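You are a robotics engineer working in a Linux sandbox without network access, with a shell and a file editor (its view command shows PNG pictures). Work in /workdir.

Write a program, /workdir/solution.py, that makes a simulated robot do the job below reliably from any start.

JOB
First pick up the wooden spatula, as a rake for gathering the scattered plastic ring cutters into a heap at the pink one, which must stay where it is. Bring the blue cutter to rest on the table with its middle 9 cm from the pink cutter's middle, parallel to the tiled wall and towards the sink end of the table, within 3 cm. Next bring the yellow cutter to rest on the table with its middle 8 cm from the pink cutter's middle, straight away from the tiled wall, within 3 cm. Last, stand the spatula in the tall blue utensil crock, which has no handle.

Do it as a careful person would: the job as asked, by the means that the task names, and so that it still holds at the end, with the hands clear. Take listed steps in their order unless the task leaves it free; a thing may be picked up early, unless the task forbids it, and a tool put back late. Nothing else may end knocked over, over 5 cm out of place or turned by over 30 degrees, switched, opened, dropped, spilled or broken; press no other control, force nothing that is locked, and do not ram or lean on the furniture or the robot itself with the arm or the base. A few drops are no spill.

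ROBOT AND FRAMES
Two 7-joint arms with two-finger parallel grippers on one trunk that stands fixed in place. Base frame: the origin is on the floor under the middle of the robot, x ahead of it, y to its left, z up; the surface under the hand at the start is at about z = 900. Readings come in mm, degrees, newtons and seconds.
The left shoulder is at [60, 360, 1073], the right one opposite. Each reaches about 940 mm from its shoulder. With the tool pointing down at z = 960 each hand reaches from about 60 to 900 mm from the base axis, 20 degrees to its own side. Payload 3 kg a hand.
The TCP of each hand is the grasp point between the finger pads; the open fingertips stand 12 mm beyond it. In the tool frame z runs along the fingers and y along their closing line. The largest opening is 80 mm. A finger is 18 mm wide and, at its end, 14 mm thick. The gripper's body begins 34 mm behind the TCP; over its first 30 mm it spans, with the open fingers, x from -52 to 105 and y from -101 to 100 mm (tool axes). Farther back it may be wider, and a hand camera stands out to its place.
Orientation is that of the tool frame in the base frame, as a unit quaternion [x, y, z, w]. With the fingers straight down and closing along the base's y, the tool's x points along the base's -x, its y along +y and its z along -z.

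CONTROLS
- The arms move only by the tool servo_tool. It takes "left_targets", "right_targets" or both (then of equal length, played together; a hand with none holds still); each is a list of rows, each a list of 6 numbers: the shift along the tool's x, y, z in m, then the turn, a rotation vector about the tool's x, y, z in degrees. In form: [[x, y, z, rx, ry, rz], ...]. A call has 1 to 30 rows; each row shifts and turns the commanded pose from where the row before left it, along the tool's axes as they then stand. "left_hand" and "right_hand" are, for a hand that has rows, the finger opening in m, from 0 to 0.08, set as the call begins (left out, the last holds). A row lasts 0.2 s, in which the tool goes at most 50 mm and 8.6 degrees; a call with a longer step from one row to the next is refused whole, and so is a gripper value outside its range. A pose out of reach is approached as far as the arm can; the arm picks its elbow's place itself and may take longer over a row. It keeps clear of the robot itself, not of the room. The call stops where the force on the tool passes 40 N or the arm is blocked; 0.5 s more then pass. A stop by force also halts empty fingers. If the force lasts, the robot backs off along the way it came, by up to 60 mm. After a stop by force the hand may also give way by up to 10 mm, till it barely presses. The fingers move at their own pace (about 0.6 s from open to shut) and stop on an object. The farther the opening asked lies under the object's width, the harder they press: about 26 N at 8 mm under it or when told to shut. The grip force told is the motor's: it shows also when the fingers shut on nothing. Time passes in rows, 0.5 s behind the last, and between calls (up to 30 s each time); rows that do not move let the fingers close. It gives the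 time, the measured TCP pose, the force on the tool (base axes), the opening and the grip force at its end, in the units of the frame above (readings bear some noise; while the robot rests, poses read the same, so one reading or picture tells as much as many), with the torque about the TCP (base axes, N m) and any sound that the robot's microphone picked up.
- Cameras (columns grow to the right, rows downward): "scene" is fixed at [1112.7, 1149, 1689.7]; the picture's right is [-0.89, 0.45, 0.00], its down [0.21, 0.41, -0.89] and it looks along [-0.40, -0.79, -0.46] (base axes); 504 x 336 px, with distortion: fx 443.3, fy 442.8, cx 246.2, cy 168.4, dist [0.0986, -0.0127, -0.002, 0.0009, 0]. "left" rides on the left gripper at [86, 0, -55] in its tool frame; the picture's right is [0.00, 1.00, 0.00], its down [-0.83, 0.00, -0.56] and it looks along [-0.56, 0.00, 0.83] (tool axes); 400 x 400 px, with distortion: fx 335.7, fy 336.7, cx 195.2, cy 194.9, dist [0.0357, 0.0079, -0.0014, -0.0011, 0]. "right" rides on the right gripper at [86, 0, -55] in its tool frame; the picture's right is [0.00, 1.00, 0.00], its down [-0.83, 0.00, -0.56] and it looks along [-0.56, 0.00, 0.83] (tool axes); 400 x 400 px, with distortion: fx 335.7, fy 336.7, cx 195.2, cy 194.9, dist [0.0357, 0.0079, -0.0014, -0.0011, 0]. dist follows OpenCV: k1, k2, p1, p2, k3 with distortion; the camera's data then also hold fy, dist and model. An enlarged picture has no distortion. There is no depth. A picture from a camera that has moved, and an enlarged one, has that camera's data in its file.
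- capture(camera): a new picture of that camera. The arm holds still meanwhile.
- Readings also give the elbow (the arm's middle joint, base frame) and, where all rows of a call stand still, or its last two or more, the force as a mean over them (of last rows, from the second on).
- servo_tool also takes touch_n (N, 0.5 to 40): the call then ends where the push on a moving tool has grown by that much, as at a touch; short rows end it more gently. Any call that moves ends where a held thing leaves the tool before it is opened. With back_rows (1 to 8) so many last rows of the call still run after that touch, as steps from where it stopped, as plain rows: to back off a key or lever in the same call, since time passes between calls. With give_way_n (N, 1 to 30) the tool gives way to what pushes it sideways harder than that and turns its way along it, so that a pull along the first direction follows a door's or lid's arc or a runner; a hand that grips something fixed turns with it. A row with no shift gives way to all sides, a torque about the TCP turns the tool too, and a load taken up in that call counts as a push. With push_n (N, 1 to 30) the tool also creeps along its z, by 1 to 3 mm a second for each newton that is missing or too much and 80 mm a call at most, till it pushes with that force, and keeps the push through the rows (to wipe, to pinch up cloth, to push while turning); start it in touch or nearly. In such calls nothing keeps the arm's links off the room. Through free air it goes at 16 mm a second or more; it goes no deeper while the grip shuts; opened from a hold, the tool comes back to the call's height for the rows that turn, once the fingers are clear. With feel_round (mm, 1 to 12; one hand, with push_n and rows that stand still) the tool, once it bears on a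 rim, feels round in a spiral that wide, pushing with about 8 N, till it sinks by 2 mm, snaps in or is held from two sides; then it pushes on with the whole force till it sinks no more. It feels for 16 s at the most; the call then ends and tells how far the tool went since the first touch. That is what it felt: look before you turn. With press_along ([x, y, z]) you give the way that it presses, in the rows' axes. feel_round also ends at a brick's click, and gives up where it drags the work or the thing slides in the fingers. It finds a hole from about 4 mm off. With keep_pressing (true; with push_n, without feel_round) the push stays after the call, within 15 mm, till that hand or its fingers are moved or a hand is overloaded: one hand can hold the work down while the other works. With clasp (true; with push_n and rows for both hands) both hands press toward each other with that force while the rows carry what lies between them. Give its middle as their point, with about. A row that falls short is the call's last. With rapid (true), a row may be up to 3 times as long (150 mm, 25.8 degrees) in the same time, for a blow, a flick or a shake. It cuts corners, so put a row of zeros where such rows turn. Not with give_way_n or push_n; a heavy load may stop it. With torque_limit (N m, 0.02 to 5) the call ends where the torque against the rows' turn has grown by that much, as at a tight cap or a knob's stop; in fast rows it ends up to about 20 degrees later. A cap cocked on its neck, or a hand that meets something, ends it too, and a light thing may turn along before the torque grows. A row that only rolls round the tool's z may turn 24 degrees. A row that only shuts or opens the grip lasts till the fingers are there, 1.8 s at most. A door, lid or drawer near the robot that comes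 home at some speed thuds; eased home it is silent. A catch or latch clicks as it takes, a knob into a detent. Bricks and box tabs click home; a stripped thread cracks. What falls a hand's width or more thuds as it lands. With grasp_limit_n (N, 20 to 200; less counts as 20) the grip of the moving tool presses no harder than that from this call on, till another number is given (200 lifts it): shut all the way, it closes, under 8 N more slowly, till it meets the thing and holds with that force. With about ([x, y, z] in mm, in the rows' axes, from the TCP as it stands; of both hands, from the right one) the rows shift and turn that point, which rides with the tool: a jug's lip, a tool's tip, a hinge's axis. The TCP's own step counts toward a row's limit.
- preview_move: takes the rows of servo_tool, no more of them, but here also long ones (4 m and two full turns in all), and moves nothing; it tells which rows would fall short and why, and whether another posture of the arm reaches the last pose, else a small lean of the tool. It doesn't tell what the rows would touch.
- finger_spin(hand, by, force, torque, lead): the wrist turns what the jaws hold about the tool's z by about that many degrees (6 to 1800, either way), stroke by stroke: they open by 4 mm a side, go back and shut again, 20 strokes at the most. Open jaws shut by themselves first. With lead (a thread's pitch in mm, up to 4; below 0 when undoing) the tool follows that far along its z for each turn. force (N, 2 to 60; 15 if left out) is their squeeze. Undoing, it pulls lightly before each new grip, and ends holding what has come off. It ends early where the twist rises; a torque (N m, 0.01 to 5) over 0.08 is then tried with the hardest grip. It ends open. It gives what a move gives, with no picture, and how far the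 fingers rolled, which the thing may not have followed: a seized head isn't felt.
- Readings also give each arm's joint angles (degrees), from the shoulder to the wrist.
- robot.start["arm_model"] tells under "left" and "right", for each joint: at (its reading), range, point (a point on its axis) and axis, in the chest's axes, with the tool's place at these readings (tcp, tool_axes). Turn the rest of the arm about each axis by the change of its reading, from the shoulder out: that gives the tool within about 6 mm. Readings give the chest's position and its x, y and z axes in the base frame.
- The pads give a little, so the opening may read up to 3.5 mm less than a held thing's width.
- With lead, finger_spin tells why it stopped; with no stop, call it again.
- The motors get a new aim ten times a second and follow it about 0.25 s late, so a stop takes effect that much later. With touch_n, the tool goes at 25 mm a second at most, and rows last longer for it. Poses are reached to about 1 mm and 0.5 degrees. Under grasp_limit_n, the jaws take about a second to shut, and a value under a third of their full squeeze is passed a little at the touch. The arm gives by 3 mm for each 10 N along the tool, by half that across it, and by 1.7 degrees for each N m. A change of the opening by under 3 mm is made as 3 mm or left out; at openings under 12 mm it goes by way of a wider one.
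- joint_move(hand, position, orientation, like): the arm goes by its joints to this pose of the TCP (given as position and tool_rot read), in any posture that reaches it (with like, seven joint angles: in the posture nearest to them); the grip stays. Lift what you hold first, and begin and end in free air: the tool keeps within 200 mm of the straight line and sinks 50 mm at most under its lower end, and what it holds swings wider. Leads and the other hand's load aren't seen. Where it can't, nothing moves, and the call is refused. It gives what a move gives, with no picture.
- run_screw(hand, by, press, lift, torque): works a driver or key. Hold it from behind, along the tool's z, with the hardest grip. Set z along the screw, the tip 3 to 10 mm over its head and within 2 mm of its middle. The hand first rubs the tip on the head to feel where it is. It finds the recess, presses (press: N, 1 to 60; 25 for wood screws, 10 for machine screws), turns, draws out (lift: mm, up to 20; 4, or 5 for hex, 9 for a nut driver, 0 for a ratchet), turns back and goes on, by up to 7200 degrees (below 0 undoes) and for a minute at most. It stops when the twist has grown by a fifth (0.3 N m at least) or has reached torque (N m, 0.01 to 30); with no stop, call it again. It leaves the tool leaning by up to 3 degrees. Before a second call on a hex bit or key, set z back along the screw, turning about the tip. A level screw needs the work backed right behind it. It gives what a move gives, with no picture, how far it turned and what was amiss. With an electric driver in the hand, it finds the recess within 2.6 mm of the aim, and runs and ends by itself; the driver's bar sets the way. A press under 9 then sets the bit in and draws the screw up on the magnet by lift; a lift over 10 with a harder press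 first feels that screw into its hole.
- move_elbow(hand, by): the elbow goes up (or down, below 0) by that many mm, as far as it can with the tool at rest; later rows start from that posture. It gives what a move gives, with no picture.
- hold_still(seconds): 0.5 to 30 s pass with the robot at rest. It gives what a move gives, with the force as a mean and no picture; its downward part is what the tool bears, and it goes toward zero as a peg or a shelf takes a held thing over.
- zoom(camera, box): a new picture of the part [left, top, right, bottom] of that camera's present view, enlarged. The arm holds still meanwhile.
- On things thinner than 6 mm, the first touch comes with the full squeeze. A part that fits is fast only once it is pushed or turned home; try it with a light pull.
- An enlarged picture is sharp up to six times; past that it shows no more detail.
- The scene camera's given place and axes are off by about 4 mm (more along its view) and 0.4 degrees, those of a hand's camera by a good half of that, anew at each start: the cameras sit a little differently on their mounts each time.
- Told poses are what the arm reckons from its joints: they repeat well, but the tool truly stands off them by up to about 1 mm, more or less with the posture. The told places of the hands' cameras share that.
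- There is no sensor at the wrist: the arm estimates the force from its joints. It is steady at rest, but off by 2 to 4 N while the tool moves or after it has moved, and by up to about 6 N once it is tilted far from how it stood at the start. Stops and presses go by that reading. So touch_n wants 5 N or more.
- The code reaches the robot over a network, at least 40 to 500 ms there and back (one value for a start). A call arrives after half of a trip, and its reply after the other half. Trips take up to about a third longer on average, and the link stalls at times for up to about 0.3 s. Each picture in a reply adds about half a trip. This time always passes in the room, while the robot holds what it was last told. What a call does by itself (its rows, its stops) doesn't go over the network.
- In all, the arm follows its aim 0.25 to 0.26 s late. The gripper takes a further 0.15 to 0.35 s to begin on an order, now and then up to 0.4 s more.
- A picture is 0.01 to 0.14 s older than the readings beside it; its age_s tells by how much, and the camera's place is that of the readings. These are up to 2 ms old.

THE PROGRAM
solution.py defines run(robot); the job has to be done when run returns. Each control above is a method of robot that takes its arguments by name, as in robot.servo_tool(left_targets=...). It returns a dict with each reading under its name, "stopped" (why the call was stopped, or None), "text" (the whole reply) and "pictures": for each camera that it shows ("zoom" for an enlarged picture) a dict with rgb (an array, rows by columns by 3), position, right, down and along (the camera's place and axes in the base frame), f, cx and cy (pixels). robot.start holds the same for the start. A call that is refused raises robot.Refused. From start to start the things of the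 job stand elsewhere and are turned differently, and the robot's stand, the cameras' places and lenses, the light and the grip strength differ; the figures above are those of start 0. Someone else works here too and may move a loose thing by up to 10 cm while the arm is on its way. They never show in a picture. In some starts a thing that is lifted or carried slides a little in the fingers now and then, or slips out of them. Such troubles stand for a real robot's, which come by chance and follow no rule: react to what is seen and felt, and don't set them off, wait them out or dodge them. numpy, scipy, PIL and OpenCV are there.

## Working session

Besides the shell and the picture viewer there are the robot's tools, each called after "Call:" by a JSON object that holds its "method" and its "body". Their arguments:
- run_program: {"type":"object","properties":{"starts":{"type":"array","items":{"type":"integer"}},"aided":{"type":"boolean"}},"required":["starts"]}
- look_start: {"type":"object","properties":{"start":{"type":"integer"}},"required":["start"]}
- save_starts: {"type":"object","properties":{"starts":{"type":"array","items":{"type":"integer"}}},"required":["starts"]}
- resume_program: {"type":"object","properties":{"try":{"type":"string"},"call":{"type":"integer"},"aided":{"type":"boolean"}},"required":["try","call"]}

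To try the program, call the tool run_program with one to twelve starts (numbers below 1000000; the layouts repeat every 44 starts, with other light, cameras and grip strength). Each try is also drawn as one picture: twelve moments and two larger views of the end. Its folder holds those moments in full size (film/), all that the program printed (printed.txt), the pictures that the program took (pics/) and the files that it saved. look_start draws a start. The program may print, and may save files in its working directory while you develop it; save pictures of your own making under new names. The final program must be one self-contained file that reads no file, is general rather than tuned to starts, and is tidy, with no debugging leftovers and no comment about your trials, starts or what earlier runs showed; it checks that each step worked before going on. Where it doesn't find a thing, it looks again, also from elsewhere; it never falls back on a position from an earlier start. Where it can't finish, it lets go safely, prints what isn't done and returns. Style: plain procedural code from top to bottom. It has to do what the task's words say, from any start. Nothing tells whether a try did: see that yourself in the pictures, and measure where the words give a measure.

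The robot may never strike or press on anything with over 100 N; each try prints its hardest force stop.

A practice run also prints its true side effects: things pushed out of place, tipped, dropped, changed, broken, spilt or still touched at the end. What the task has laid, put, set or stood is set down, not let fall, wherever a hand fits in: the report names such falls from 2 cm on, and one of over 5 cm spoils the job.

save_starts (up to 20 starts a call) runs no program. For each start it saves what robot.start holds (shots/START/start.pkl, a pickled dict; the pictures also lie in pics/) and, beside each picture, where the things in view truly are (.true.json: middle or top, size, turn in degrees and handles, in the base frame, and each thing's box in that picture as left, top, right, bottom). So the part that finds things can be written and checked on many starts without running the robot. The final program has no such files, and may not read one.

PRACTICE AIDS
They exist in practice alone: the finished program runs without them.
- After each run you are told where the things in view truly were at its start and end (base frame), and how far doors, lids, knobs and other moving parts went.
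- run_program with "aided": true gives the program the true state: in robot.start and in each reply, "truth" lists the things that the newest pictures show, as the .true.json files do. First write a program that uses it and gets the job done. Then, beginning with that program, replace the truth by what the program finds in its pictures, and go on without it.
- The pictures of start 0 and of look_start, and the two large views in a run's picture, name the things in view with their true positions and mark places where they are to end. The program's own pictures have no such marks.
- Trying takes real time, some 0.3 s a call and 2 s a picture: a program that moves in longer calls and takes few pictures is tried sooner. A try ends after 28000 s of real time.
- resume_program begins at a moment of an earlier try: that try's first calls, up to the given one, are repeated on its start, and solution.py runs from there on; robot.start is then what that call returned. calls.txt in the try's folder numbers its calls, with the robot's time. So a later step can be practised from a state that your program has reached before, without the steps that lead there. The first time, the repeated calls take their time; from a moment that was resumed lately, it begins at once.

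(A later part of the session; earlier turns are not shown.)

```bash
cd /workdir; python3 dev/tl.py 017_start7; ls runs/017_start7 runs/017_start7/film
```

```text
0 survey L[400 280 1400 20 30] R[400 -280 1400 -20 30] L[350 260 1400 0 -20] R[350 -260 1400 0 -20] 
10 look_for crock Pl3 Pr4 ~r[516 -493 1091 -26 -28] Pr4 ~r[457 -204 1123 -24 -1] Pl3 Pl9 ~l[414 474 1168 -70 26] Pl8 ~l[500 602 1134 -132 6] Pl7 ~l[550 -27 1150 -96 15] Pl12 ~l[288 -73 1251 -27 16] Pl18 L[291 -75 1166 -26 25] 
34 park left Pl3 ~l[480 381 1350 0 0] Pr1 Pr9 ~r[550 -372 1152 -264 17] Pr10 ~r[654 -180 1226 -173 1] 
46 park right Pr5 ~r[380 -480 1350 0 -0] S[422., -20., 79., 0] 
50 look_for_spatula Pr6 ~r[396 -174 1148 80 14] S[422., -22., 79., 0] 
54 pick_up [422 -22 79 0] Pl8 Pr15 ~r[596 -190 1346 -237 13] ~l[411 -80 1019 -101 -40] L[411 -80 954 -101 -40] L[411 -80 909 -101 -40]touch L[411 -80 916 -101 -40] L[412 -80 991 -101 -40] G[205 50 1] 
74 rake blue at [393 -242] off 142 Pl6 Pr10 ~r[266 -397 1254 48 18] ~l[392 -242 1179 -16 32] L[335 -226 952 -16 32] G[206 49 -13] 
83 rake blue at [394 -244] off 143 Pl2 L[337 -228 952 -16 31] L[337 -228 907 -16 31] L[397 -245 907 -16 31] G[210 50 -13] 
89 rake blue at [439 -251] off 98 Pl1 L[464 -260 907 -19 50] G[211 54 -8] 
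94 rake blue at [493 -264] off 42 Pl2 L[489 -263 907 -22 54] G[211 55 -5] 
97 rake yellow at [519 -395] off 219 Pl30 Pr6 ~r[361 -500 1165 45 24] L[487 -263 1105 -22 54] REFUSED joint_move it found no way there; nothing moved ~l[482 -259 1322 -22 54]FAIL L[482 -259 1322 -22 54] G![211 54 -5] Pr8 ~r[526 -374 1292 -251 39] G[210 55 -0] 
106 rake yellow at [520 -395] off 217 Pl41 Pr6 ~r[426 -490 1238 60 8] REFUSED joint_move it found no way there; nothing moved ~l[481 -260 1322 -22 54]FAIL L[481 -260 1322 -22 54] G![210 55 -2] Pr12 REFUSED joint_move it found no way there; nothing moved ~r[427 -490 1238 60 8]FAIL R[427 -490 1238 60 8] G![210 55 -2] Pr17 ~r[527 -375 1359 -250 21] G[209 55 1] 
115 rake yellow at [521 -396] off 216 Pl56 Pr6 ~r[427 -490 1238 60 8] REFUSED joint_move it found no way there; nothing moved ~l[481 -260 1322 -22 54]FAIL L[481 -260 1322 -22 54] G![209 55 -2] Pr12 ~r[527 -376 1359 -250 21] G[209 55 1] 
122 rake yellow at [521 -396] off 218 Pl71 Pr6 ~r[427 -490 1238 59 8] REFUSED joint_move it found no way there; nothing moved ~l[481 -260 1322 -22 54]FAIL L[481 -260 1322 -22 54] G![209 55 -2] Pr12 ~r[527 -376 1360 -250 21] G[208 55 1] 
129 rake yellow at [521 -396] off 216 Pl86 Pr6 ~r[426 -490 1238 60 8] REFUSED joint_move it found no way there; nothing moved ~l[481 -260 1322 -22 54]FAIL L[481 -260 1322 -22 54] G![208 55 -2] Pr12 ~r[528 -376 1360 -251 21] G[208 55 1] 
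137 rake yellow at [521 -395] off 216 Pl101 Pr6 ~r[427 -490 1237 60 8] REFUSED joint_move it found no way there; nothing moved ~l[481 -260 1322 -22 54]FAIL L[481 -260 1322 -22 54] G![208 55 -0] Pr12 ~r[527 -375 1360 -251 21] G[209 55 1] 
145 rake yellow at [522 -396] off 217 Pl116 Pr6 ~r[427 -490 1238 59 8] REFUSED joint_move it found no way there; nothing moved ~l[481 -260 1322 -22 54]FAIL L[481 -260 1322 -22 54] G![209 55 -2] Pr12 ~r[527 -375 1359 -250 21] G[209 55 1] 
152 rake yellow at [521 -396] off 216 Pl131 Pr6 ~r[426 -490 1238 60 8] REFUSED joint_move it found no way there; nothing moved ~l[481 -260 1322 -22 54]FAIL L[481 -260 1322 -22 54] G![209 55 -1] Pr12 ~r[527 -375 1359 -250 21] G[209 55 1] 
159 rake yellow at [522 -396] off 218 Pl146 Pr6 ~r[427 -490 1238 59 8] REFUSED joint_move it found no way there; nothing moved ~l[481 -260 1322 -22 54]FAIL L[481 -260 1322 -22 54] G![209 55 -2] Pr13 ~r[527 -375 1360 -251 21] G[209 55 1] 
167 rake yellow at [521 -396] off 217 Pl162 Pr8 ~r[483 -482 1232 81 5] REFUSED joint_move it found no way there; nothing moved ~l[481 -260 1322 -22 54]FAIL L[481 -260 1322 -22 54] G![209 55 -3] Pr12 REFUSED joint_move it found no way there; nothing moved ~r[484 -481 1232 81 5]FAIL R[484 -481 1232 81 5] G![209 55 -3] Pr14 ~r[281 -411 1463 36 22] G[211 55 -9] 
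175 rake yellow at [521 -393] off 216 Pl6 Pr7 R[294 -439 1257 18 19] ~l[545 -418 1170 -47 55] G[214 54 -11] 
180 rake yellow at [521 -393] off 215 PlNONE 
180 lay_down right Pl6 Pr5 L[552 -426 975 -47 55] REFUSED joint_move it found no way there; nothing moved ~l[545 -417 1194 -47 55]FAIL L[545 -417 1194 -47 55] G[213 54 -11] 
185 rake yellow at [521 -393] off 215 PlNONE 
185 lay_down right Pl6 Pr12 ~r[597 -484 1267 -238 25] REFUSED joint_move it found no way there; nothing moved ~l[545 -417 1194 -47 55]FAIL L[545 -417 1194 -47 55] G[206 54 -2] Pr9 ~r[299 -452 1267 10 25] G[210 54 -9] 
194 rake yellow at [521 -393] off 216 PlNONE 
194 lay_down left Pl2 Pr10 ~r[253 -384 1263 58 23] REFUSED joint_move it found no way there; nothing moved ~l[545 -418 1194 -47 55]FAIL L[545 -418 1194 -47 55] G![250 75 -9] Pr10 ~r[551 -568 1177 -265 31] G[207 54 -1] 
202 rake yellow at [522 -397] off 221 PlNONE 
202 lay_down right Pl6 Pr9 ~l[412 -17 983 60 -36] L[305 -202 931 60 -36] L[305 -202 901 60 -36]touch L[412 -18 1036 60 -36] 
217 look_for_spatula Pr7 ~r[478 -125 1138 -209 8] S[382., -76., -119., 0] 
220 pick_up [382 -76 -119 0] Pr6 Pl7 ~l[241 81 1253 -65 17] ~r[429 9 1019 61 -40] R[429 9 954 -299 -40] R[429 9 909 -299 -40]touch R[429 9 916 61 -40] R[429 9 991 61 -40] G[242 49 -0] 
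238 rake blue at [516 -259] off 25 Pr9 Pl8 ~r[401 -226 1191 -196 31] G[235 49 -6] 
244 rake blue at [517 -258] off 25 Pr5 R[469 -243 952 -197 31] R[469 -243 907 -197 31] R[534 -263 907 -197 31] G[232 48 -7] 
251 rake blue at [582 -271] off 50 Pr6 Pl8 ~l[629 -28 1260 -102 21] R[530 -262 975 -197 31] ~r[542 -276 1189 -174 20] R[647 -263 952 -173 20] G[236 48 -12] 
259 rake blue at [574 -264] off 46 Pr4 R[636 -245 952 -163 20] R[636 -245 907 -163 20] R[588 -260 907 -163 20] G[237 49 -11] 
266 rake yellow at [522 -398] off 225 Pr5 Pl12 ~l[476 -32 1191 -87 38] R[593 -257 975 -163 20] ~r[511 -387 1209 -225 31] R[559 -435 952 -225 31] G[234 49 -2] 
274 rake yellow at [522 -393] off 220 Pr2 R[559 -430 952 -225 31] R[559 -430 907 -225 31] R[486 -357 907 -225 31] G[234 51 -2] 
282 rake yellow at [458 -336] off 150 Pr3 Pl10 ~l[280 -189 1258 -36 20] R[489 -360 975 -225 32] ~r[461 -387 1215 -266 51] R[461 -379 952 -266 51] G[238 51 -12] 
290 rake yellow at [457 -336] off 152 Pr0 R[459 -379 952 -267 51] R[459 -379 907 -267 51] R[456 -312 907 -267 51] G[235 52 -11] 
297 rake yellow at [452 -277] off 92 Pr1 R[451 -249 907 -269 52] G[241 52 -9] 
300 rake yellow at [447 -213] off 29 Pr1 Pl7 ~l[280 -88 1255 -36 19] G[241 53 -11] 
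303 rake yellow at [448 -214] off 29 Pr1 R[446 -224 907 -277 53] G[242 53 -11] G[242 53 -11] 
306 stand_in_crock Pr4 Pl11 ~l[292 572 1350 -89 15] R[446 -225 975 83 53] ~r[349 239 1330 -240 66] R[290 405 1090 120 66] G[235 52 1] 
320 rake blue at [547 -295] off 20 Pr6 Pl17 ~l[482 369 1475 -83 30] ~r[623 -385 1184 -49 34] G[234 53 11] 
328 rake blue at [544 -288] off 16 Pr0 R[585 -317 952 -36 35] R[585 -317 907 -36 35] R[569 -306 907 -36 35] G[232 53 11] G[232 53 11] 
335 stand_in_crock Pr7 Pl8 ~l[294 569 1270 -87 27] R[569 -306 975 -36 35] ~r[377 249 1320 -225 66] R[291 399 1090 135 66] G[235 52 3] 
347 rake blue at [546 -297] off 21 Pr6 Pl18 ~l[562 468 1389 -89 38] ~r[642 -443 1181 -57 19] R[574 -339 952 -57 19] G[234 53 12] G[235 53 13] 
359 stand_in_crock Pr7 Pl8 ~l[353 575 1352 -105 17] ~r[376 247 1323 -225 66] R[291 398 1090 -225 66] G[233 52 2] 
371 stand_in_crock Pr0 R[291 398 1090 -225 65] R[278 411 902 -225 65]touch R[324 366 1147 -225 65] R[388 302 1190 -225 65] R[388 302 1290 -225 65] 
390 look_for_spatula Pl9 ~l[252 429 1402 -38 -17] Pl4 S[402., 302., -40., -0] Pl11 ~l[582 496 1167 -133 25] S[401., 302., -40., -0] Pl16 ~l[249 580 1173 -61 29] S[401., 302., -40., -0] 
402 pick_up [401 302 -40 -0] Pr29 Pl28 ~l[608 577 1183 -115 34] ~r[434 274 1020 -220 -15] R[434 275 955 -220 -15] R[434 275 1120 -220 -15] 
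414 look_for_spatula Pl11 S[452., -195., 82., 14] Pl18 ~l[467 271 1455 -92 18] S[459., -187., -103., -15] Pl18 ~l[338 -3 1428 -57 2] S[464., -190., 77., 15] 
421 pick_up [464 -190 77 15] Pr18 Pl7 ~l[267 101 1444 -46 12] ~r[443 -281 1034 -103 -30] R[444 -281 968 -103 -30] R[444 -281 1133 -103 -30] 
433 look_for_spatula Pr6 ~r[367 -123 1140 -34 9] Pr2 Pr6 ~r[420 -356 1142 -66 10] Pr6 ~r[428 -144 1129 -57 3] Pl5 L[286 132 1241 -24 10] Pl6 ~l[429 244 1129 57 3] Pl5 ~l[419 456 1141 66 10] 
449 let_go
runs/017_start7:
calls.txt
film
film.png
grips.pkl
log.txt
pics
printed.txt
solution.py

runs/017_start7/film:
00_0s.png
01_22s.png
02_50s.png
03_78s.png
04_103s.png
05_129s.png
06_155s.png
07_194s.png
08_248s.png
09_312s.png
10_388s.png
11_450s.png
```

View /workdir/runs/017_start7/film.png

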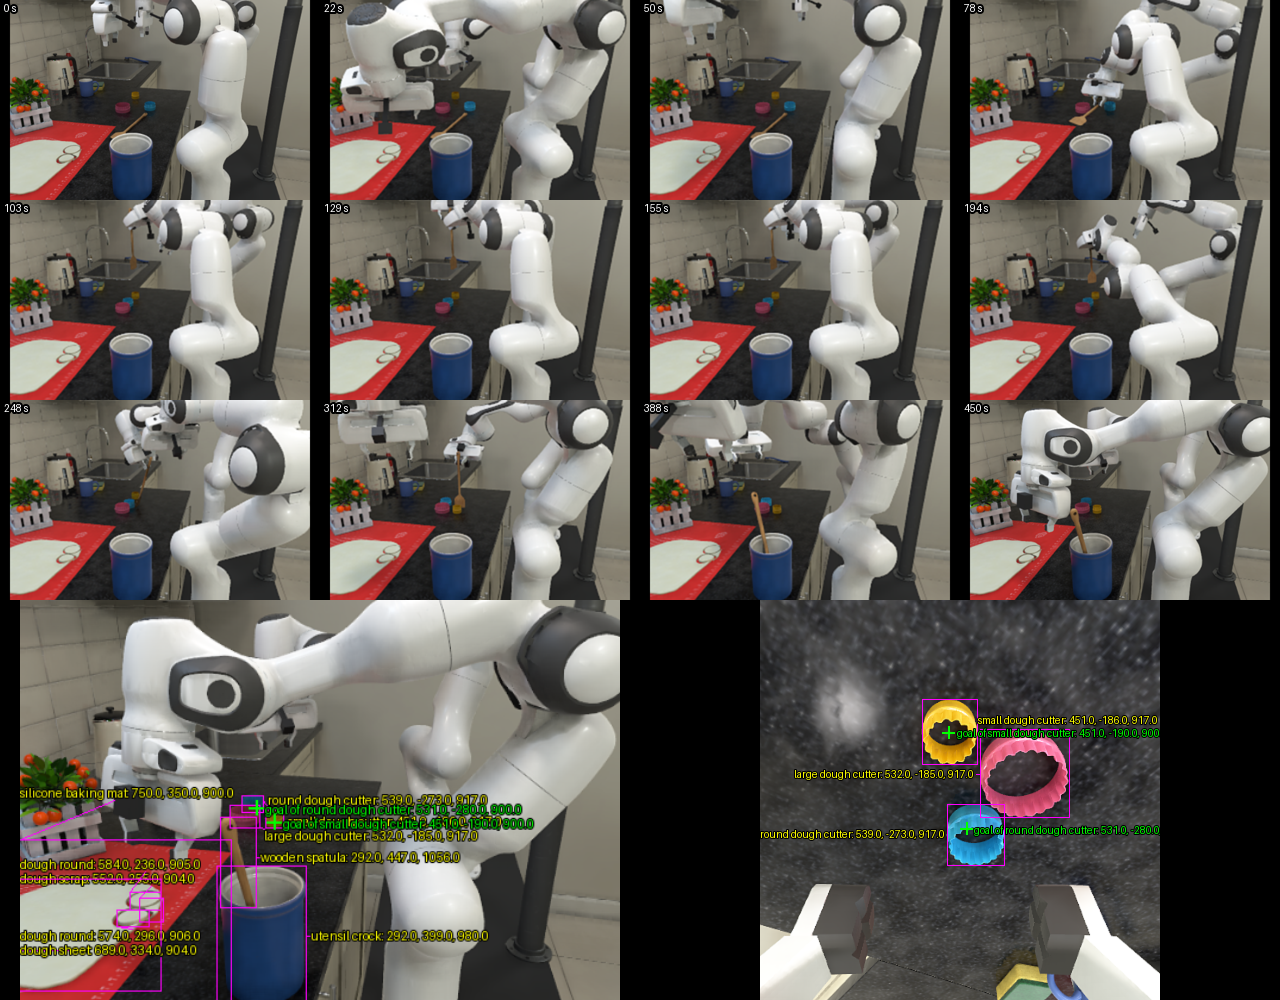

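```bash
cd /workdir; awk '$1>=96 && $1<=116' runs/017_start7/log.txt | cut -c1-260; echo ...; awk '$1>=371' runs/017_start7/log.txt | cut -c1-220; ls runs/017_start7/pics | tail -30
```

```text
  96.8    follow 0.01s left ok to [ 489. -263.  907.  -22.   54.] at [ 481. -260. 1124.  -22.   54.] q [ 65.  19.  -8.  99. -63.  30.  85.] F [ 1.  0. -1.] w 11.3   
  96.8    capture right call 57
  96.8    note_things 0.07s blue[ 530. -274.] pink[ 530. -189.] yellow[ 519. -395.]
  96.8    find_grip 0.04s ok [211.  55.  -5.] blade 0.91 all 0.74 centre err [-1.  0. -6.]
  96.8 == rake yellow at [ 519. -395.] off 219 pink [ 530. -189.]
  96.8    plan 0.15s left n=91 #90 cost 30.4 swing lvl 1105 end [ 488. -439.  907.  120.   -5.] q -177.0173408895882 why [[33, 16, 10, 8]]
  96.8    plan 0.50s right n=281 #229 cost 5.7 swing lvl 1165 end [ 362. -499. 1165.   45.   24.] q -88.20681303678985 why [[50, 50, 50, 50]]
  99.5    swing 0.00s right ok to [ 361. -500. 1165.   45.   24.] at [ 361. -500. 1165.   45.   24.] q [-36. -45.  -1. 148.  24.  76. -88.] F [2. 1. 0.] w 79.9    dq [ 1.  0. -1. -0. -1. -0.  1.]
 101.3    follow 0.01s left ok to [ 487. -263. 1105.  -22.   54.] at [ 482. -259. 1322.  -22.   54.] q [ 62.  14.  -1.  81. -44.  47.  59.] F [ 0. -0. -2.] w 11.3   
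 101.3    REFUSED joint_move it found no way there; nothing moved
 101.3    swing 0.00s left FAIL to [ 482. -259. 1322.  -22.   54.] at [ 482. -259. 1322.  -22.   54.] q [ 62.  14.  -1.  81. -44.  47.  59.] F [ 0. -0. -2.] w 11.3    dq [  9. -22.  -1.  36. -44. -47. 246.]
 102.5    follow 0.00s left ok to [ 482. -259. 1322.  -22.   54.] at [ 481. -259. 1321.  -22.   54.] q [ 62.  14.  -1.  81. -43.  47.  58.] F [ 1. -0. -2.] w 11.3   
 102.5    capture right call 62
 102.5    note_things 0.06s blue[ 528. -274.] pink[ 531. -190.] yellow[ 520. -395.]
 102.5    find_grip 0.02s NONE [211.  54.  -5.] blade 0.81 all 0.40
 102.5    plan 0.09s right n=281 #214 cost 8.0 swing lvl 1292 end [ 527. -374. 1292.  109.   39.] q -119.37068654847283 why [[50, 41, 31, 38]]
 105.5    swing 0.00s right ok to [ 526. -374. 1292. -251.   39.] at [ 526. -374. 1292. -251.   39.] q [ -17.   -4.    0.   93.   33.  112. -119.] F [ 2. -0.  0.] w 79.9    dq [-0.  0.  0. -0. -0.  0.  0.]
 105.5    capture right call 64
 105.5    note_things 0.04s 
 105.5    find_grip 0.03s ok [210.  55.  -0.] blade 0.97 all 0.70 centre err [-1.  0. -4.]
 105.5 == rake yellow at [ 520. -395.] off 217 pink [ 531. -190.]
 105.5    plan 0.15s left n=91 #90 cost 41.4 swing lvl 952 end [ 489. -438.  907.  120.   -5.] q -177.14984319713298 why [[36, 17, 21, 8]]
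 105.5    plan 0.46s right n=281 #234 cost 6.2 swing lvl 1238 end [ 427. -490. 1238. -300.    8.] q -84.09747441702181 why [[50, 50, 49, 50]]
 108.7    swing 0.00s right ok to [ 426. -490. 1238.   60.    8.] at [ 426. -490. 1238.   60.    8.] q [-22. -31.  -1. 125.   8.  85. -83.] F [2. 0. 1.] w 79.9    dq [ 2. -0. -1.  0. -1. -0.  1.]
 108.7    REFUSED joint_move it found no way there; nothing moved
 108.7    swing 0.00s left FAIL to [ 481. -260. 1322.  -22.   54.] at [ 481. -260. 1322.  -22.   54.] q [ 62.  14.  -1.  81. -43.  47.  58.] F [ 2.  0. -1.] w 11.3    dq [  9. -17.  -1.   4. -44. -21. 246.]
 109.9    follow 0.00s left ok to [ 481. -260. 1322.  -22.   54.] at [ 481. -260. 1322.  -22.   54.] q [ 62.  14.  -1.  81. -43.  47.  58.] F [ 2.  0. -0.] w 11.3   
 109.9    capture right call 68
 109.9    note_things 0.08s blue[ 529. -273.] pink[ 531. -187.] yellow[ 521. -396.]
 109.9    find_grip 0.02s NONE [210.  55.  -2.] blade 0.70 all 0.34
 109.9    plan 0.10s right n=281 #170 cost 12.0 swing lvl 1303 end [ 293. -335. 1303.   21.   45.] q -32.01348158517706 why [[50, 38, 24, 35]]
 109.9    REFUSED joint_move it found no way there; nothing moved
 109.9    swing 0.00s right FAIL to [ 427. -490. 1238.   60.    8.] at [ 427. -490. 1238.   60.    8.] q [-22. -31.  -1. 125.   8.  85. -84.] F [2. 0. 1.] w 79.9    dq [-10.  53.  -2. -29. -17.  14. -51.]
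 111.7    follow 0.00s right ok to [ 427. -490. 1238.   60.    8.] at [ 427. -490. 1238.   60.    8.] q [-22. -31.  -1. 125.   8.  85. -84.] F [ 2. -0.  1.] w 79.9   
 111.7    capture right call 71
 111.7    note_things 0.08s blue[ 529. -273.] pink[ 531. -187.] yellow[ 521. -396.]
 111.7    find_grip 0.03s NONE [210.  55.  -2.] blade 0.70 all 0.34
 111.7    plan 0.14s right n=281 #215 cost 17.0 swing lvl 1360 end [ 527. -376. 1360.  110.   21.] q -114.38665306861067 why [[50, 37, 20, 34]]
 114.6    swing 0.00s right ok to [ 527. -375. 1359. -250.   21.] at [ 527. -375. 1359. -250.   21.] q [  -9.   -4.   -2.   80.   20.  114. -114.] F [ 2. -1.  1.] w 79.9    dq [ 3.  0. -2. -0. -0.  0.  0.]
 114.6    capture right call 73
 114.6    note_things 0.04s pink[ 531. -192.]
 114.6    find_grip 0.02s ok [209.  55.   1.] blade 0.95 all 0.72 centre err [-1.  1. -3.]
 114.6 == rake yellow at [ 521. -396.] off 216 pink [ 531. -192.]
 114.6    plan 0.15s left n=91 #90 cost 56.5 swing lvl 952 end [ 490. -439.  907.  120.   -5.] q -177.17237752015615 why [[33, 15, 15, 8]]
 114.6    plan 0.41s right n=281 #234 cost 6.4 swing lvl 1238 end [ 427. -490. 1238. -300.    8.] q -83.92686013298812 why [[50, 50, 48, 50]]
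...
 372.3    follow 0.00s right ok to [ 291.  398. 1090. -225.   65.] at [ 335.  354. 1321. -225.   66.] q [ 52.  34.   6.  52.  61.  80. -81.] F [ 3. -2.  1.] w 11.5   
 381.4    follow 0.01s right FAIL to [ 278.  411.  902. -225.   65.] at [ 324.  366. 1146. -225.   65.] q [  54.   33.    7.   76.   66.   68. -101.] F [ 4. -3.  0.] w 11.5 touch stopped in row 8 (right hand): the force 
 381.4    capture left call 237
 381.4    note_things 0.03s crock[291. 398.]
 382.8    follow 0.00s right ok to [ 324.  366. 1147. -225.   65.] at [ 324.  366. 1147. -225.   65.] q [  54.   33.    7.   76.   66.   68. -101.] F [ 5. -3.  0.] w 11.5   
 387.1    follow 0.01s right ok to [ 388.  302. 1190. -225.   65.] at [ 387.  302. 1190. -225.   65.] q [  46.   28.    6.   77.   64.   78. -101.] F [ 4. -1. -1.] w 55.4   
 388.4    follow 0.00s right ok to [ 388.  302. 1290. -225.   65.] at [ 387.  302. 1290. -225.   65.] q [ 45.  29.   7.  63.  62.  83. -89.] F [ 4. -2.  2.] w 55.4   
 390.2 == look_for_spatula 
 390.2    plan 0.14s left n=262 #184 cost 8.8 swing lvl 1403 end [ 252.  429. 1403.  -38.  -17.] q -50.89826194951179 why [[50, 50, 49, 50]]
 393.5    swing 0.00s left ok to [ 252.  429. 1402.  -38.  -17.] at [ 252.  429. 1402.  -38.  -17.] q [ -4. -41.   0. 103. -14. 129. -50.] F [ 2.  0. -1.] w 79.9    dq [ 1.  0. -0. -0. -0.  0.  0.]
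 393.5    capture left call 244
 393.5    note_things 0.06s 
 393.5    find_spatula 0.10s 1 views (None, False)
 393.5    capture scene call 245
 393.5    find_spatula 0.01s 1 views (None, False)
 393.5    plan 0.08s left n=262 #0 cost 3.5 near lvl 1402 end [ 252.  429. 1402.  -38.  -17.] q -50.40782184446453 why [[50, 50, 50, 50]]
 393.5    capture left call 246
 393.5    note_things 0.04s 
 393.5    find_spatula 0.07s 1 views (array([402., 302., -40.,  -0.]), False)
 393.5    plan 0.08s left n=281 #245 cost 11.0 swing lvl 1167 end [ 581.  496. 1167. -133.   25.] q -151.87182982645086 why [[50, 43, 33, 42]]
 398.4    swing 0.00s left ok to [ 582.  496. 1167. -133.   25.] at [ 582.  496. 1167. -133.   25.] q [ -16.   11.   -4.   88.   12.  103. -152.] F [ 1.  0. -0.] w 79.9    dq [ 3.  0. -4. -0.  1.  0. -1.]
 398.4    capture left call 248
 398.4    note_things 0.05s crock[288. 397.] yellow[ 450. -198.]
 398.4    find_spatula 0.11s 2 views (array([401., 302., -40.,  -0.]), False)
 398.4    plan 0.10s left n=281 #253 cost 15.5 swing lvl 1173 end [ 249.  581. 1173.  -61.   29.] q -128.05915997128702 why [[50, 33, 17, 43]]
 401.5    swing 0.00s left ok to [ 249.  580. 1173.  -61.   29.] at [ 249.  580. 1173.  -61.   29.] q [ -62.  -40.   -3.  140.   22.   96. -126.] F [-0. -0. -1.] w 79.9    dq [ 4. -0. -3.  0. -1. -1.  2.]
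 401.5    capture left call 250
 401.5    note_things 0.11s blue[ 544. -291.] crock[290. 399.] yellow[ 453. -192.]
 401.5    find_spatula 0.20s 3 views (array([401., 302., -40.,  -0.]), False)
 401.5 == pick_up [401. 302. -40.  -0.]
 401.5    plan 0.12s right n=49 #37 cost 28.9 swing lvl 1020 end [ 434.  275.  910. -220.  -15.] q -69.88256959307192 why [[32, 29, 31, 30]]
 401.5    plan 0.31s left n=281 #273 cost 27.7 swing lvl 1183 end [ 607.  577. 1183. -115.   34.] q -139.80965172707113 why [[50, 42, 40, 42]]
 405.8    swing 0.00s left ok to [ 608.  577. 1183. -115.   34.] at [ 608.  577. 1183. -115.   34.] q [ -32.   26.    3.   65.   20.  116. -139.] F [-1. -1.  0.] w 79.9    dq [-2.  0.  3. -0. -1. -0.  1.]
 410.5    swing 0.00s right ok to [ 434.  274. 1020. -220.  -15.] at [ 434.  274. 1020. -220.  -15.] q [ 62.  41.   2.  66. -16.  77. -73.] F [-0.  1.  0.] w 47.5    dq [-1.  0.  2. -0. -1.  0.  0.]
 411.8    follow 0.01s right ok to [ 434.  275.  955. -220.  -15.] at [ 434.  275.  956. -221.  -15.] q [ 62.  43.   2.  71. -17.  70. -70.] F [-0.  1.  2.] w 47.5   
 411.8    capture left call 255
 411.8    capture right call 256
 411.8    trace hover [ 122. -527.  -23.   -1.] 0.2165827113290939
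 414.2    follow 0.00s right ok to [ 434.  275. 1120. -220.  -15.] at [ 433.  274. 1120. -220.  -15.] q [ 62.  42.   3.  50. -16.  92. -76.] F [2. 1. 0.] w 47.5   
 414.2 == look_for_spatula 
 414.2    plan 0.13s left n=281 #0 cost 10.9 near lvl 1183 end [ 607.  577. 1183. -115.   34.] q -138.98677288437395 why [[50, 29, 13, 32]]
 414.2    capture left call 258
 414.2    note_things 0.10s blue[ 538. -300.] crock[289. 399.] pink[ 530. -195.] yellow[ 449. -198.]
 414.2    find_spatula 0.11s 1 views (array([ 452., -195.,   82.,   14.]), False)
 414.2    plan 0.28s left n=277 #184 cost 17.7 swing lvl 1455 end [ 467.  271. 1455.  -92.   18.] q -81.14478489785684 why [[50, 30, 0, 41], [50, 26, 6, 47]]
 417.6    swing 0.00s left ok to [ 467.  271. 1455.  -92.   18.] at [ 467.  271. 1455.  -92.   18.] q [ -1. -12.   2.  74.  21. 116. -82.] F [ 1. -0. -1.] w 79.9    dq [-3. -0.  2. -0.  0.  0. -1.]
 417.6    capture left call 260
 417.6    note_things 0.10s blue[ 538. -284.] pink[ 532. -187.] yellow[ 451. -190.]
 417.6    find_spatula 0.12s 2 views (array([ 459., -187., -103.,  -15.]), False)
 417.6    plan 0.17s left n=277 #92 cost 17.6 swing lvl 1428 end [ 338.   -3. 1428.  -57.    2.] q -4.104476837493534 why [[50, 36, 10, 37]]
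 421.1    swing 0.00s left ok to [ 338.   -3. 1428.  -57.    2.] at [ 338.   -3. 1428.  -57.    2.] q [ 49.  -6.   3.  71.   0. 113.  -5.] F [ 1. -0.  0.] w 79.9    dq [-4.  0.  3. -0.  0.  0. -0.]
 421.1    capture left call 262
 421.1    note_things 0.06s blue[ 540. -276.] pink[ 532. -187.] yellow[ 451. -187.]
 421.1    find_spatula 0.07s 3 views (array([ 464., -190.,   77.,   15.]), False)
 421.1 == pick_up [ 464. -190.   77.   15.]
 421.1    plan 0.13s right n=35 #0 cost 17.7 swing lvl 1033 end [ 444. -281.  923. -103.  -30.] q 62.940957394389756 why [[50, 49, 50, 46]]
 421.1    plan 0.29s left n=281 #116 cost 7.3 swing lvl 1444 end [ 266.  101. 1444.  -46.   12.] q 5.853051565368372 why [[50, 50, 32, 50]]
 423.8    swing 0.00s left ok to [ 267.  101. 1444.  -46.   12.] at [ 267.  101. 1444.  -46.   12.] q [ 50. -33.   1.  97.  -0. 105.   5.] F [ 1. -3. -1.] w 79.9    dq [-2. -0.  1.  0.  1. -0. -1.]
 429.7    swing 0.00s right ok to [ 443. -281. 1034. -103.  -30.] at [ 443. -281. 1034. -103.  -30.] q [  2. -28.  -0. 156.  39.  51.  80.] F [ 2.  1. -1.] w 47.5    dq [-0. -0. -0.  0.  0. -0. -0.]
 431.1    follow 0.00s right ok to [ 444. -281.  968. -103.  -30.] at [ 444. -281.  968. -102.  -30.] q [  5. -19.  -1. 158.  46.  41.  71.] F [2. 2. 0.] w 47.5   
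 431.1    capture left call 267
 431.1    capture right call 268
 431.1    trace hover [ 3. 10.  1. -0.] 0.061016889735257096
 433.4    follow 0.00s right ok to [ 444. -281. 1133. -103.  -30.] at [ 444. -281. 1134. -102.  -30.] q [ -1. -34.   0. 146.  32.  65.  89.] F [ 4. -1.  0.] w 47.5   
 433.4 == look_for_spatula 
 433.4    plan 0.14s right n=281 #89 cost 5.7 swing lvl 1139 end [ 367. -123. 1139.  -35.    9.] q 79.34073463354208 why [[50, 48, 48, 43]]
 435.6    swing 0.00s right ok to [ 367. -123. 1140.  -34.    9.] at [ 367. -123. 1140.  -34.    9.] q [ 40. -32.   1. 141.  -9.  70.  78.] F [ 0.  1. -0.] w 47.5    dq [-1. -0.  1.  0.  1. -0. -1.]
 435.6    capture right call 271
 435.6    note_things 0.08s blue[ 538. -274.] pink[ 532. -185.] yellow[ 449. -186.]
 435.6    find_spatula 0.01s 1 views (None, False)
 435.6    capture scene call 272
 435.6    find_spatula 0.01s 1 views (None, False)
 435.6    plan 0.12s right n=281 #0 cost 1.7 near lvl 1140 end [ 367. -123. 1140.  -34.    9.] q 78.53794035970554 why [[50, 50, 48, 49]]
 435.6    capture right call 273
 435.6    note_things 0.10s blue[ 538. -274.] pink[ 531. -186.] yellow[ 449. -186.]
 435.6    find_spatula 0.01s 1 views (None, False)
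 435.6    plan 0.13s right n=281 #149 cost 5.5 swing lvl 1141 end [ 419. -356. 1141.  -66.   10.] q 74.08233504240069 why [[50, 50, 47, 49]]
 439.2    swing 0.00s right ok to [ 420. -356. 1142.  -66.   10.] at [ 420. -356. 1142.  -66.   10.] q [  4. -39.   1. 145.  -9.  70.  73.] F [0. 1. 2.] w 47.5    dq [-1.  0.  1. -0.  1. -0. -1.]
 439.2    capture right call 275
 439.2    note_things 0.05s 
 439.2    find_spatula 0.01s 1 views (None, False)
 439.2    plan 0.13s right n=281 #93 cost 5.6 swing lvl 1129 end [ 428. -144. 1129.  -57.    3.] q 89.6441033666393 why [[50, 49, 46, 48]]
 441.5    swing 0.00s right ok to [ 428. -144. 1129.  -57.    3.] at [ 428. -144. 1129.  -57.    3.] q [ 30. -23.   2. 134.  -3.  69.  89.] F [ 0.  0. -0.] w 47.5    dq [-2. -0.  2.  0.  0.  0. -0.]
 441.5    capture right call 277
 441.5    note_things 0.05s blue[ 539. -274.] pink[ 531. -185.] yellow[ 450. -185.]
 441.5    find_spatula 0.01s 1 views (None, False)
 441.5    plan 0.08s left n=281 #114 cost 5.1 near lvl 1241 end [ 286.  132. 1241.  -24.   10.] q 21.530403110460906 why [[50, 50, 48, 50]]
 443.8    follow 0.00s left ok to [ 286.  132. 1241.  -24.   10.] at [ 287.  131. 1241.  -24.   10.] q [ 44. -48.   2. 138.  -2.  81.  22.] F [ 1. -0. -2.] w 79.9   
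 443.8    capture left call 279
 443.8    note_things 0.10s blue[ 541. -279.] pink[ 532. -186.] yellow[ 450. -188.]
 443.8    find_spatula 0.01s 1 views (None, False)
 443.8    plan 0.14s left n=281 #121 cost 5.8 swing lvl 1129 end [ 429.  244. 1129.   57.    3.] q 76.38251975205868 why [[50, 50, 50, 50]]
 446.6    swing 0.00s left ok to [ 429.  244. 1129.   57.    3.] at [ 429.  244. 1129.   57.    3.] q [ 16. -31.   2. 141.  -2.  70.  75.] F [-1.  0. -1.] w 79.9    dq [-2. -0.  2.  0.  1. -0. -1.]
 446.6    capture left call 281
 446.6    note_things 0.03s 
 446.6    find_spatula 0.06s 1 views (None, False)
 446.6    plan 0.08s left n=281 #177 cost 5.3 swing lvl 1141 end [ 419.  456. 1141.   65.   10.] q 57.26536508448692 why [[50, 50, 50, 49]]
 449.1    swing 0.00s left ok to [ 419.  456. 1141.   66.   10.] at [ 419.  456. 1141.   66.   10.] q [-12. -38.   0. 145.  -8.  67.  57.] F [-0. -0. -1.] w 79.9    dq [-1.  0.  0. -0.  1.  0. -0.]
 449.1    capture left call 283
 449.1    note_things 0.05s 
 449.1    find_spatula 0.01s 1 views (None, False)
 449.1 == let_go 
293_left.json
293_left.png
294_right.json
294_right.png
296_left.json
296_left.png
299_left.json
299_left.png
301_left.json
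301_left.png
306_left.json
306_left.png
307_right.json
307_right.png
310_right.json
310_right.png
311_scene.json
311_scene.png
312_right.json
312_right.png
314_right.json
314_right.png
316_right.json
316_right.png
318_left.json
318_left.png
320_left.json
320_left.png
322_left.json
322_left.png
```

```bash
cd /workdir; python3 dev/tl.py 017_start10 45; grep -n "limit" runs/017_start10/log.txt | cut -c1-300
```

```text
L[629 208 954 -142 -40] L[629 208 909 -142 -40]touch L[628 207 916 -142 -40] L[629 208 991 -142 -40] G[242 49 -4] 
54 rake blue at [494 104] off 254 Pl4 Pr17 ~r[513 86 1401 -136 -19] ~l[454 -29 1067 -104 -16]DROP 
62 recover L[455 -28 1230 -104 -16] 
65 look_for PlNONE PlNONE PlNONE Pr10 ~r[259 -490 1359 53 21] 
74 look_for blue Pl4 ~l[481 100 1106 -81 -13] 
77 look_for yellow Pr6 
77 look_for_spatula Pl4 L[474 97 1208 -87 -12] S[488., 26., 62., 5] Pl8 ~l[298 -11 1159 11 20] S[489., 24., 61., 1] 
84 pick_up [489 24 61 1] Pl5 Pr8 ~r[551 -171 1256 -265 19] ~l[443 -61 1020 -119 -42] L[442 -61 955 -119 -41] L[442 -61 910 -119 -41]touch L[442 -62 916 -118 -41] L[442 -62 991 -119 -41] G[245 48 -4] 
103 rake blue at [480 104] off 264 Pl4 Pr28 ~r[607 -184 1346 -243 13] ~l[390 -69 1061 -104 -20]DROP 
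108 recover L[390 -70 1230 -104 -20] 
112 look_for Pl5 ~l[720 206 1142 -43 11] 
115 look_for blue Pl4 ~l[480 100 1106 -82 -13] 
117 look_for yellow Pr4 R[621 -190 1124 -250 -1] 
120 look_for_spatula Pl5 ~l[349 101 1134 -49 6] S[396., 39., 84., 0] 
122 pick_up [396 39 84 0] Pl3 Pr8 R[597 -187 1354 -237 18] ~l[387 -58 1019 -96 -40] L[387 -58 954 -96 -40] L[387 -58 909 -96 -40]touch L[387 -58 916 -96 -40] L[387 -58 991 -96 -40] G[240 50 12] 
138 rake blue at [477 101] off 271 Pl4 Pr22 ~l[374 -73 1082 -98 -10] G[242 49 11] 
141 rake blue at [477 101] off 271 Pl-0 L[405 134 952 -99 -11] L[405 134 907 -99 -11] L[490 121 907 -99 -11] G[242 49 17] 
148 rake blue at [556 91] off 192 Pl0 L[571 111 907 -99 -11] G![244 49 17] Pr23 ~r[281 -122 1442 31 10] G![239 91 17] Pr30 G![238 89 17] Pr42 G![240 93 17] Pr51 ~r[624 -180 1339 -254 9] G![250 49 17] Pr56 R[624 -180 1380 -254 9] ~r[289 107 1436 -14 7] 
171 lay_down left Pl1 Pr15 ~r[469 -133 1444 23 12] L[570 111 975 -99 -11] ~l[745 -28 982 -150 -41] L[960 96 931 -150 -41] L[960 96 901 -150 -41]touch L[746 -28 1036 -150 -41] 
186 look_for_spatula Pl6 ~l[772 179 1150 -71 15] S[833., 19., 30., 0] 
189 pick_up [833 19 30 0] Pl3 Pr19 ~r[711 -190 1260 53 22] ~l[749 -30 1019 -150 -40] L[749 -30 954 -150 -40] L[749 -30 909 -150 -40]touch L[749 -30 916 -150 -40] L[749 -30 990 -150 -40] G[237 51 1] 
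206 rake blue at [640 77] off 107 Pl4 Pr7 ~r[507 -177 1262 68 22] ~l[417 115 1120 -190 3] G[243 49 10] 
212 rake blue at [636 80] off 108 Pl0 L[586 88 952 -189 1] L[586 88 907 -189 1] L[672 74 907 -189 1] G[239 48 12] 
219 rake blue at [707 64] off 35 Pl1 L[696 64 907 -181 0]DROP 
222 recover L[523 70 1230 -181 0] 
225 look_for Pl6 ~l[766 276 1150 -75 16] 
228 look_for blue Pl2 
228 look_for yellow Pr3 R[537 -206 1137 44 8] 
231 look_for_spatula Pl6 ~l[568 99 1207 -84 -13] S[525., 73., -2., 3] Pl8 ~l[300 71 1162 0 23] S[526., 71., -2., 0] 
238 pick_up [526 71 -2 0] Pl7 Pr5 ~r[518 -82 1158 61 20] ~l[428 75 1019 -182 -40] L[429 75 954 178 -40] L[429 75 909 178 -40]FORCE L[429 75 916 -182 -40] L[429 75 991 -183 -40] G[239 50 14] 
255 rake blue at [711 62] off 31 Pl6 Pr8 ~r[378 -122 1363 29 23] ~l[652 60 1198 1 50] G[235 50 9] 
264 rake blue at [714 60] off 34 Pl1 L[663 57 952 3 50] L[663 57 907 3 50] L[701 59 907 3 50] G[238 50 9] 
270 rake yellow at [603 -140] off 360 Pl6 Pr8 ~r[294 -232 1273 22 29] L[702 60 975 3 50] ~l[594 -175 1220 -104 50] L[592 -182 952 -104 50] G[239 51 12] 
281 rake yellow at [604 -140] off 355 Pl0 L[593 -182 952 -104 51] L[593 -182 907 -104 51] L[617 -85 907 -104 51] G[239 48 6] 
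288 rake yellow at [631 -57] off 268 Pl1 L[641 13 907 -98 48] G[238 47 1] 
292 rake yellow at [654 47] off 167 Pl1 L[654 58 907 -90 47] G[239 47 1] 
296 rake yellow at [657 97] off 127 Pl3 Pr17 ~r[299 47 1193 9 40] L[654 58 975 -90 47] ~l[575 20 1211 -137 29] L[625 67 952 -137 29] G[238 48 1] 
304 rake yellow at [656 96] off 128 Pl0 L[625 66 952 -137 30] L[625 66 907 -137 30] L[703 139 907 -137 30] G[239 47 0] Pr8 ~r[660 -73 1251 84 16] G[239 48 0] 
316 rake yellow at [734 158] off 34 Pl4 L[731 153 907 -119 30] G[240 47 3] Pr13 ~r[382 -26 1193 25 40] G[239 47 0] G[238 47 -1] 
324 stand_in_crock Pl10 Pr30 ~r[279 81 1219 33 55] L[731 151 975 -119 30] ~l[795 312 1326 60 60] L[872 471 1090 60 60] G[239 46 -3] 
336 stand_in_crock Pl2 L[867 469 1090 60 59] L[877 485 902 60 59]touch L[844 428 1155 60 59] L[801 354 1206 60 59] L[801 354 1306 60 59] 
356 look_for_spatula Pl9 ~l[541 141 1360 45 22] 
359 look_for Pl5 ~l[735 100 1133 19 5] 
362 look_for blue Pl1 
362 look_for yellow Pl1 
362 park left Pl3 ~l[480 380 1350 0 0] 
367 park right Pr3 ~r[480 -380 1350 0 0]
288: 251.1    follow 0.01s left FAIL to [429.  75. 909. 178. -40.] at [ 429.   75.  915. -182.  -40.] q [ 33.  -1.   4. 149. -98.  22. -54.] F [-1. -2.  3.] w 47.6 touch stopped in row 10 (left hand): the force on the tool passed its limit  
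```

```bash
cd /workdir; python3 dev/tl.py 017_start8 45; for s in 3 5 9; do grep -h "FAIL\|REFUSED" runs/017_start$s/log.txt | grep -v touch | cut -c1-240; done
```

```text
~l[655 229 1019 -231 -40] L[655 229 954 129 -40] L[655 229 909 129 -40]touch L[655 230 916 -231 -40] L[655 230 991 -231 -40] G[233 49 -3] 
54 rake blue at [488 -3] off 136 Pl5 Pr6 ~r[486 -76 1143 81 12] ~l[620 143 1078 25 -11] G[235 49 -14] 
60 rake blue at [486 -5] off 136 Pl2 L[432 53 952 26 -11] L[432 53 907 26 -11] L[459 0 907 26 -11] G[235 50 -18] 
66 rake blue at [509 -52] off 83 Pl4 L[483 -50 907 27 -10] G[234 50 -18] Pr9 ~r[301 15 1173 -9 28] G[234 49 -1] 
73 rake blue at [535 -104] off 31 Pl5 L[492 -84 907 37 -11] G[234 49 -3] 
76 rake yellow at [677 -296] off 314 PlNONE 
76 lay_down right Pl2 Pr5 ~r[298 -68 1150 2 16] ~l[468 26 969 90 -41] L[467 -215 931 90 -41] L[467 -215 901 90 -41]touch L[467 26 1036 90 -41] 
88 look_for_spatula Pr2 S[468., -69., -89., 0] 
88 pick_up [468 -69 -89 0] Pr4 Pl16 ~l[684 185 1186 -123 36] ~r[467 28 1019 -269 -40] R[467 28 954 91 -40] R[467 28 909 91 -40]touch R[467 28 916 -269 -40] R[467 28 991 -269 -40] G[230 50 -13] 
107 rake yellow at [669 -291] off 310 Pr11 Pl13 ~l[727 169 1274 -97 30] ~r[592 -115 1100 -225 -10] R[734 -257 952 -225 -10] G[230 50 -19] 
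113 rake yellow at [670 -288] off 308 Pr7 R[735 -254 952 -225 -10] R[735 -254 907 -225 -10] R[697 -292 907 -225 -10] G[238 51 -18] 
119 rake yellow at [635 -328] off 335 Pr15 R[659 -339 907 -240 -9] G[238 51 -18] 
122 rake yellow at [593 -351] off 351 Pr23 Pl7 ~l[631 -30 1267 -101 26] R[661 -338 975 -240 -9] ~r[612 -383 1220 -60 51] R[615 -389 952 -60 51] G[234 50 -1] 
130 rake yellow at [594 -346] off 345 Pr12 R[623 -378 952 -48 50] R[623 -378 907 -48 50] R[560 -308 907 -48 50] G[232 49 -1] 
137 rake yellow at [535 -290] off 288 Pr8 R[499 -248 907 -50 49] G[232 48 0] 
141 rake yellow at [475 -226] off 237 Pr4 R[437 -176 907 -53 30] G[238 47 2] 
145 rake yellow at [412 -153] off 207 Pr5 R[407 -144 907 -60 14] G[238 46 3] Pl7 ~l[339 -19 1170 -61 27] G[232 46 3] 
152 rake yellow at [388 -118] off 202 Pr8 Pl8 ~l[275 9 1248 -39 14] R[409 -148 975 -60 14] ~r[428 -91 1189 35 18] R[341 -152 952 35 18] G[236 46 3] 
159 rake yellow at [389 -119] off 204 Pr3 R[342 -152 952 34 18] R[342 -152 907 34 18] R[419 -99 907 34 18] G[234 48 3] 
166 rake yellow at [452 -69] off 123 Pr4 R[490 -46 907 32 20] G[234 49 3] 
169 rake yellow at [527 -20] off 34 Pr4 R[510 -29 907 27 21] G[236 49 3] G[236 49 3] 
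172 stand_in_crock PrNONE 
172 lay_down left Pr2 Pl6 ~l[272 110 1239 -40 9] R[510 -29 975 27 21] ~r[466 61 983 60 -41] R[345 -149 931 60 -41] R[345 -149 901 60 -41]touch R[466 61 1036 60 -41] 
184 look_for_spatula Pr6 ~r[420 -19 1201 52 -18] S[417., -22., -120., 0] 
186 pick_up [417 -22 -120 0] Pl3 Pr6 ~r[380 -177 1139 90 9] ~l[466 62 1019 60 -40] L[466 62 954 60 -40] L[466 62 909 60 -40]touch L[466 62 916 60 -40] L[466 62 991 60 -40] G[241 50 -10] G[241 50 -12] Pr9 ~r[370 -15 1233 -30 6] G[239 50 1] 
205 stand_in_crock Pl3 Pr16 ~r[294 69 1479 23 32] ~l[759 212 1336 -30 45] L[832 297 1090 -30 45] G[236 50 -3] 
212 stand_in_crock Pl-0 L[835 296 1090 -30 45] L[829 299 902 -30 45]touch L[840 293 1154 -30 45] L[780 329 1225 -30 45] L[780 329 1325 -30 45] 
230 look_for_spatula Pl10 ~l[784 389 1137 -61 7] 
232 look_for Pr5 ~r[627 -61 1102 8 -16] 
235 look_for blue Pr1 
235 look_for yellow Pr1 
235 park left Pl3 ~l[480 480 1350 -0 -0] 
238 park right Pr3 ~r[480 -380 1350 0 -0]
 136.3    REFUSED joint_move it found no way there; nothing moved
 136.3    swing 0.00s left FAIL to [ 617.   30. 1152. -135.   44.] at [ 617.   30. 1152. -135.   44.] q [  18.   28.    0.   72.   39.  100. -116.] F [0. 2. 1.] w 11.6    dq [  24.    6.    1.   -3.  108.   76. -190.]
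  59.1    REFUSED joint_move it found no way there; nothing moved
  59.1    swing 0.00s left FAIL to [ 296.   34. 1116. -168.  -40.] at [ 296.   34. 1116. -168.  -40.] q [ 65. -32.   3. 148. -43.  63. -80.] F [ 2. -1. -3.] w 11.1    dq [  25.  -71.    2.  100. -120.  -39.   11.]
 121.3    follow 0.00s left FAIL to [ 662.   27.  907. -150.    9.] at [ 550.  -38. 1121. -150.    9.] q [  37.   15.   -0.   90.    8.   78. -115.] F [1. 1. 1.] w 0.0  stopped in row 7 (left hand): the held thing left the tool; the comman 
 141.2    follow 0.00s left FAIL to [ 439.  -82.  991. -151.  -40.] at [ 438.  -81.  988. -151.  -40.] q [ 57.  12.   2. 119. -49.  59. -62.] F [ 0. -3.  1.] w 0.0  stopped in row 4 (left hand): the held thing left the tool; the comman 
```

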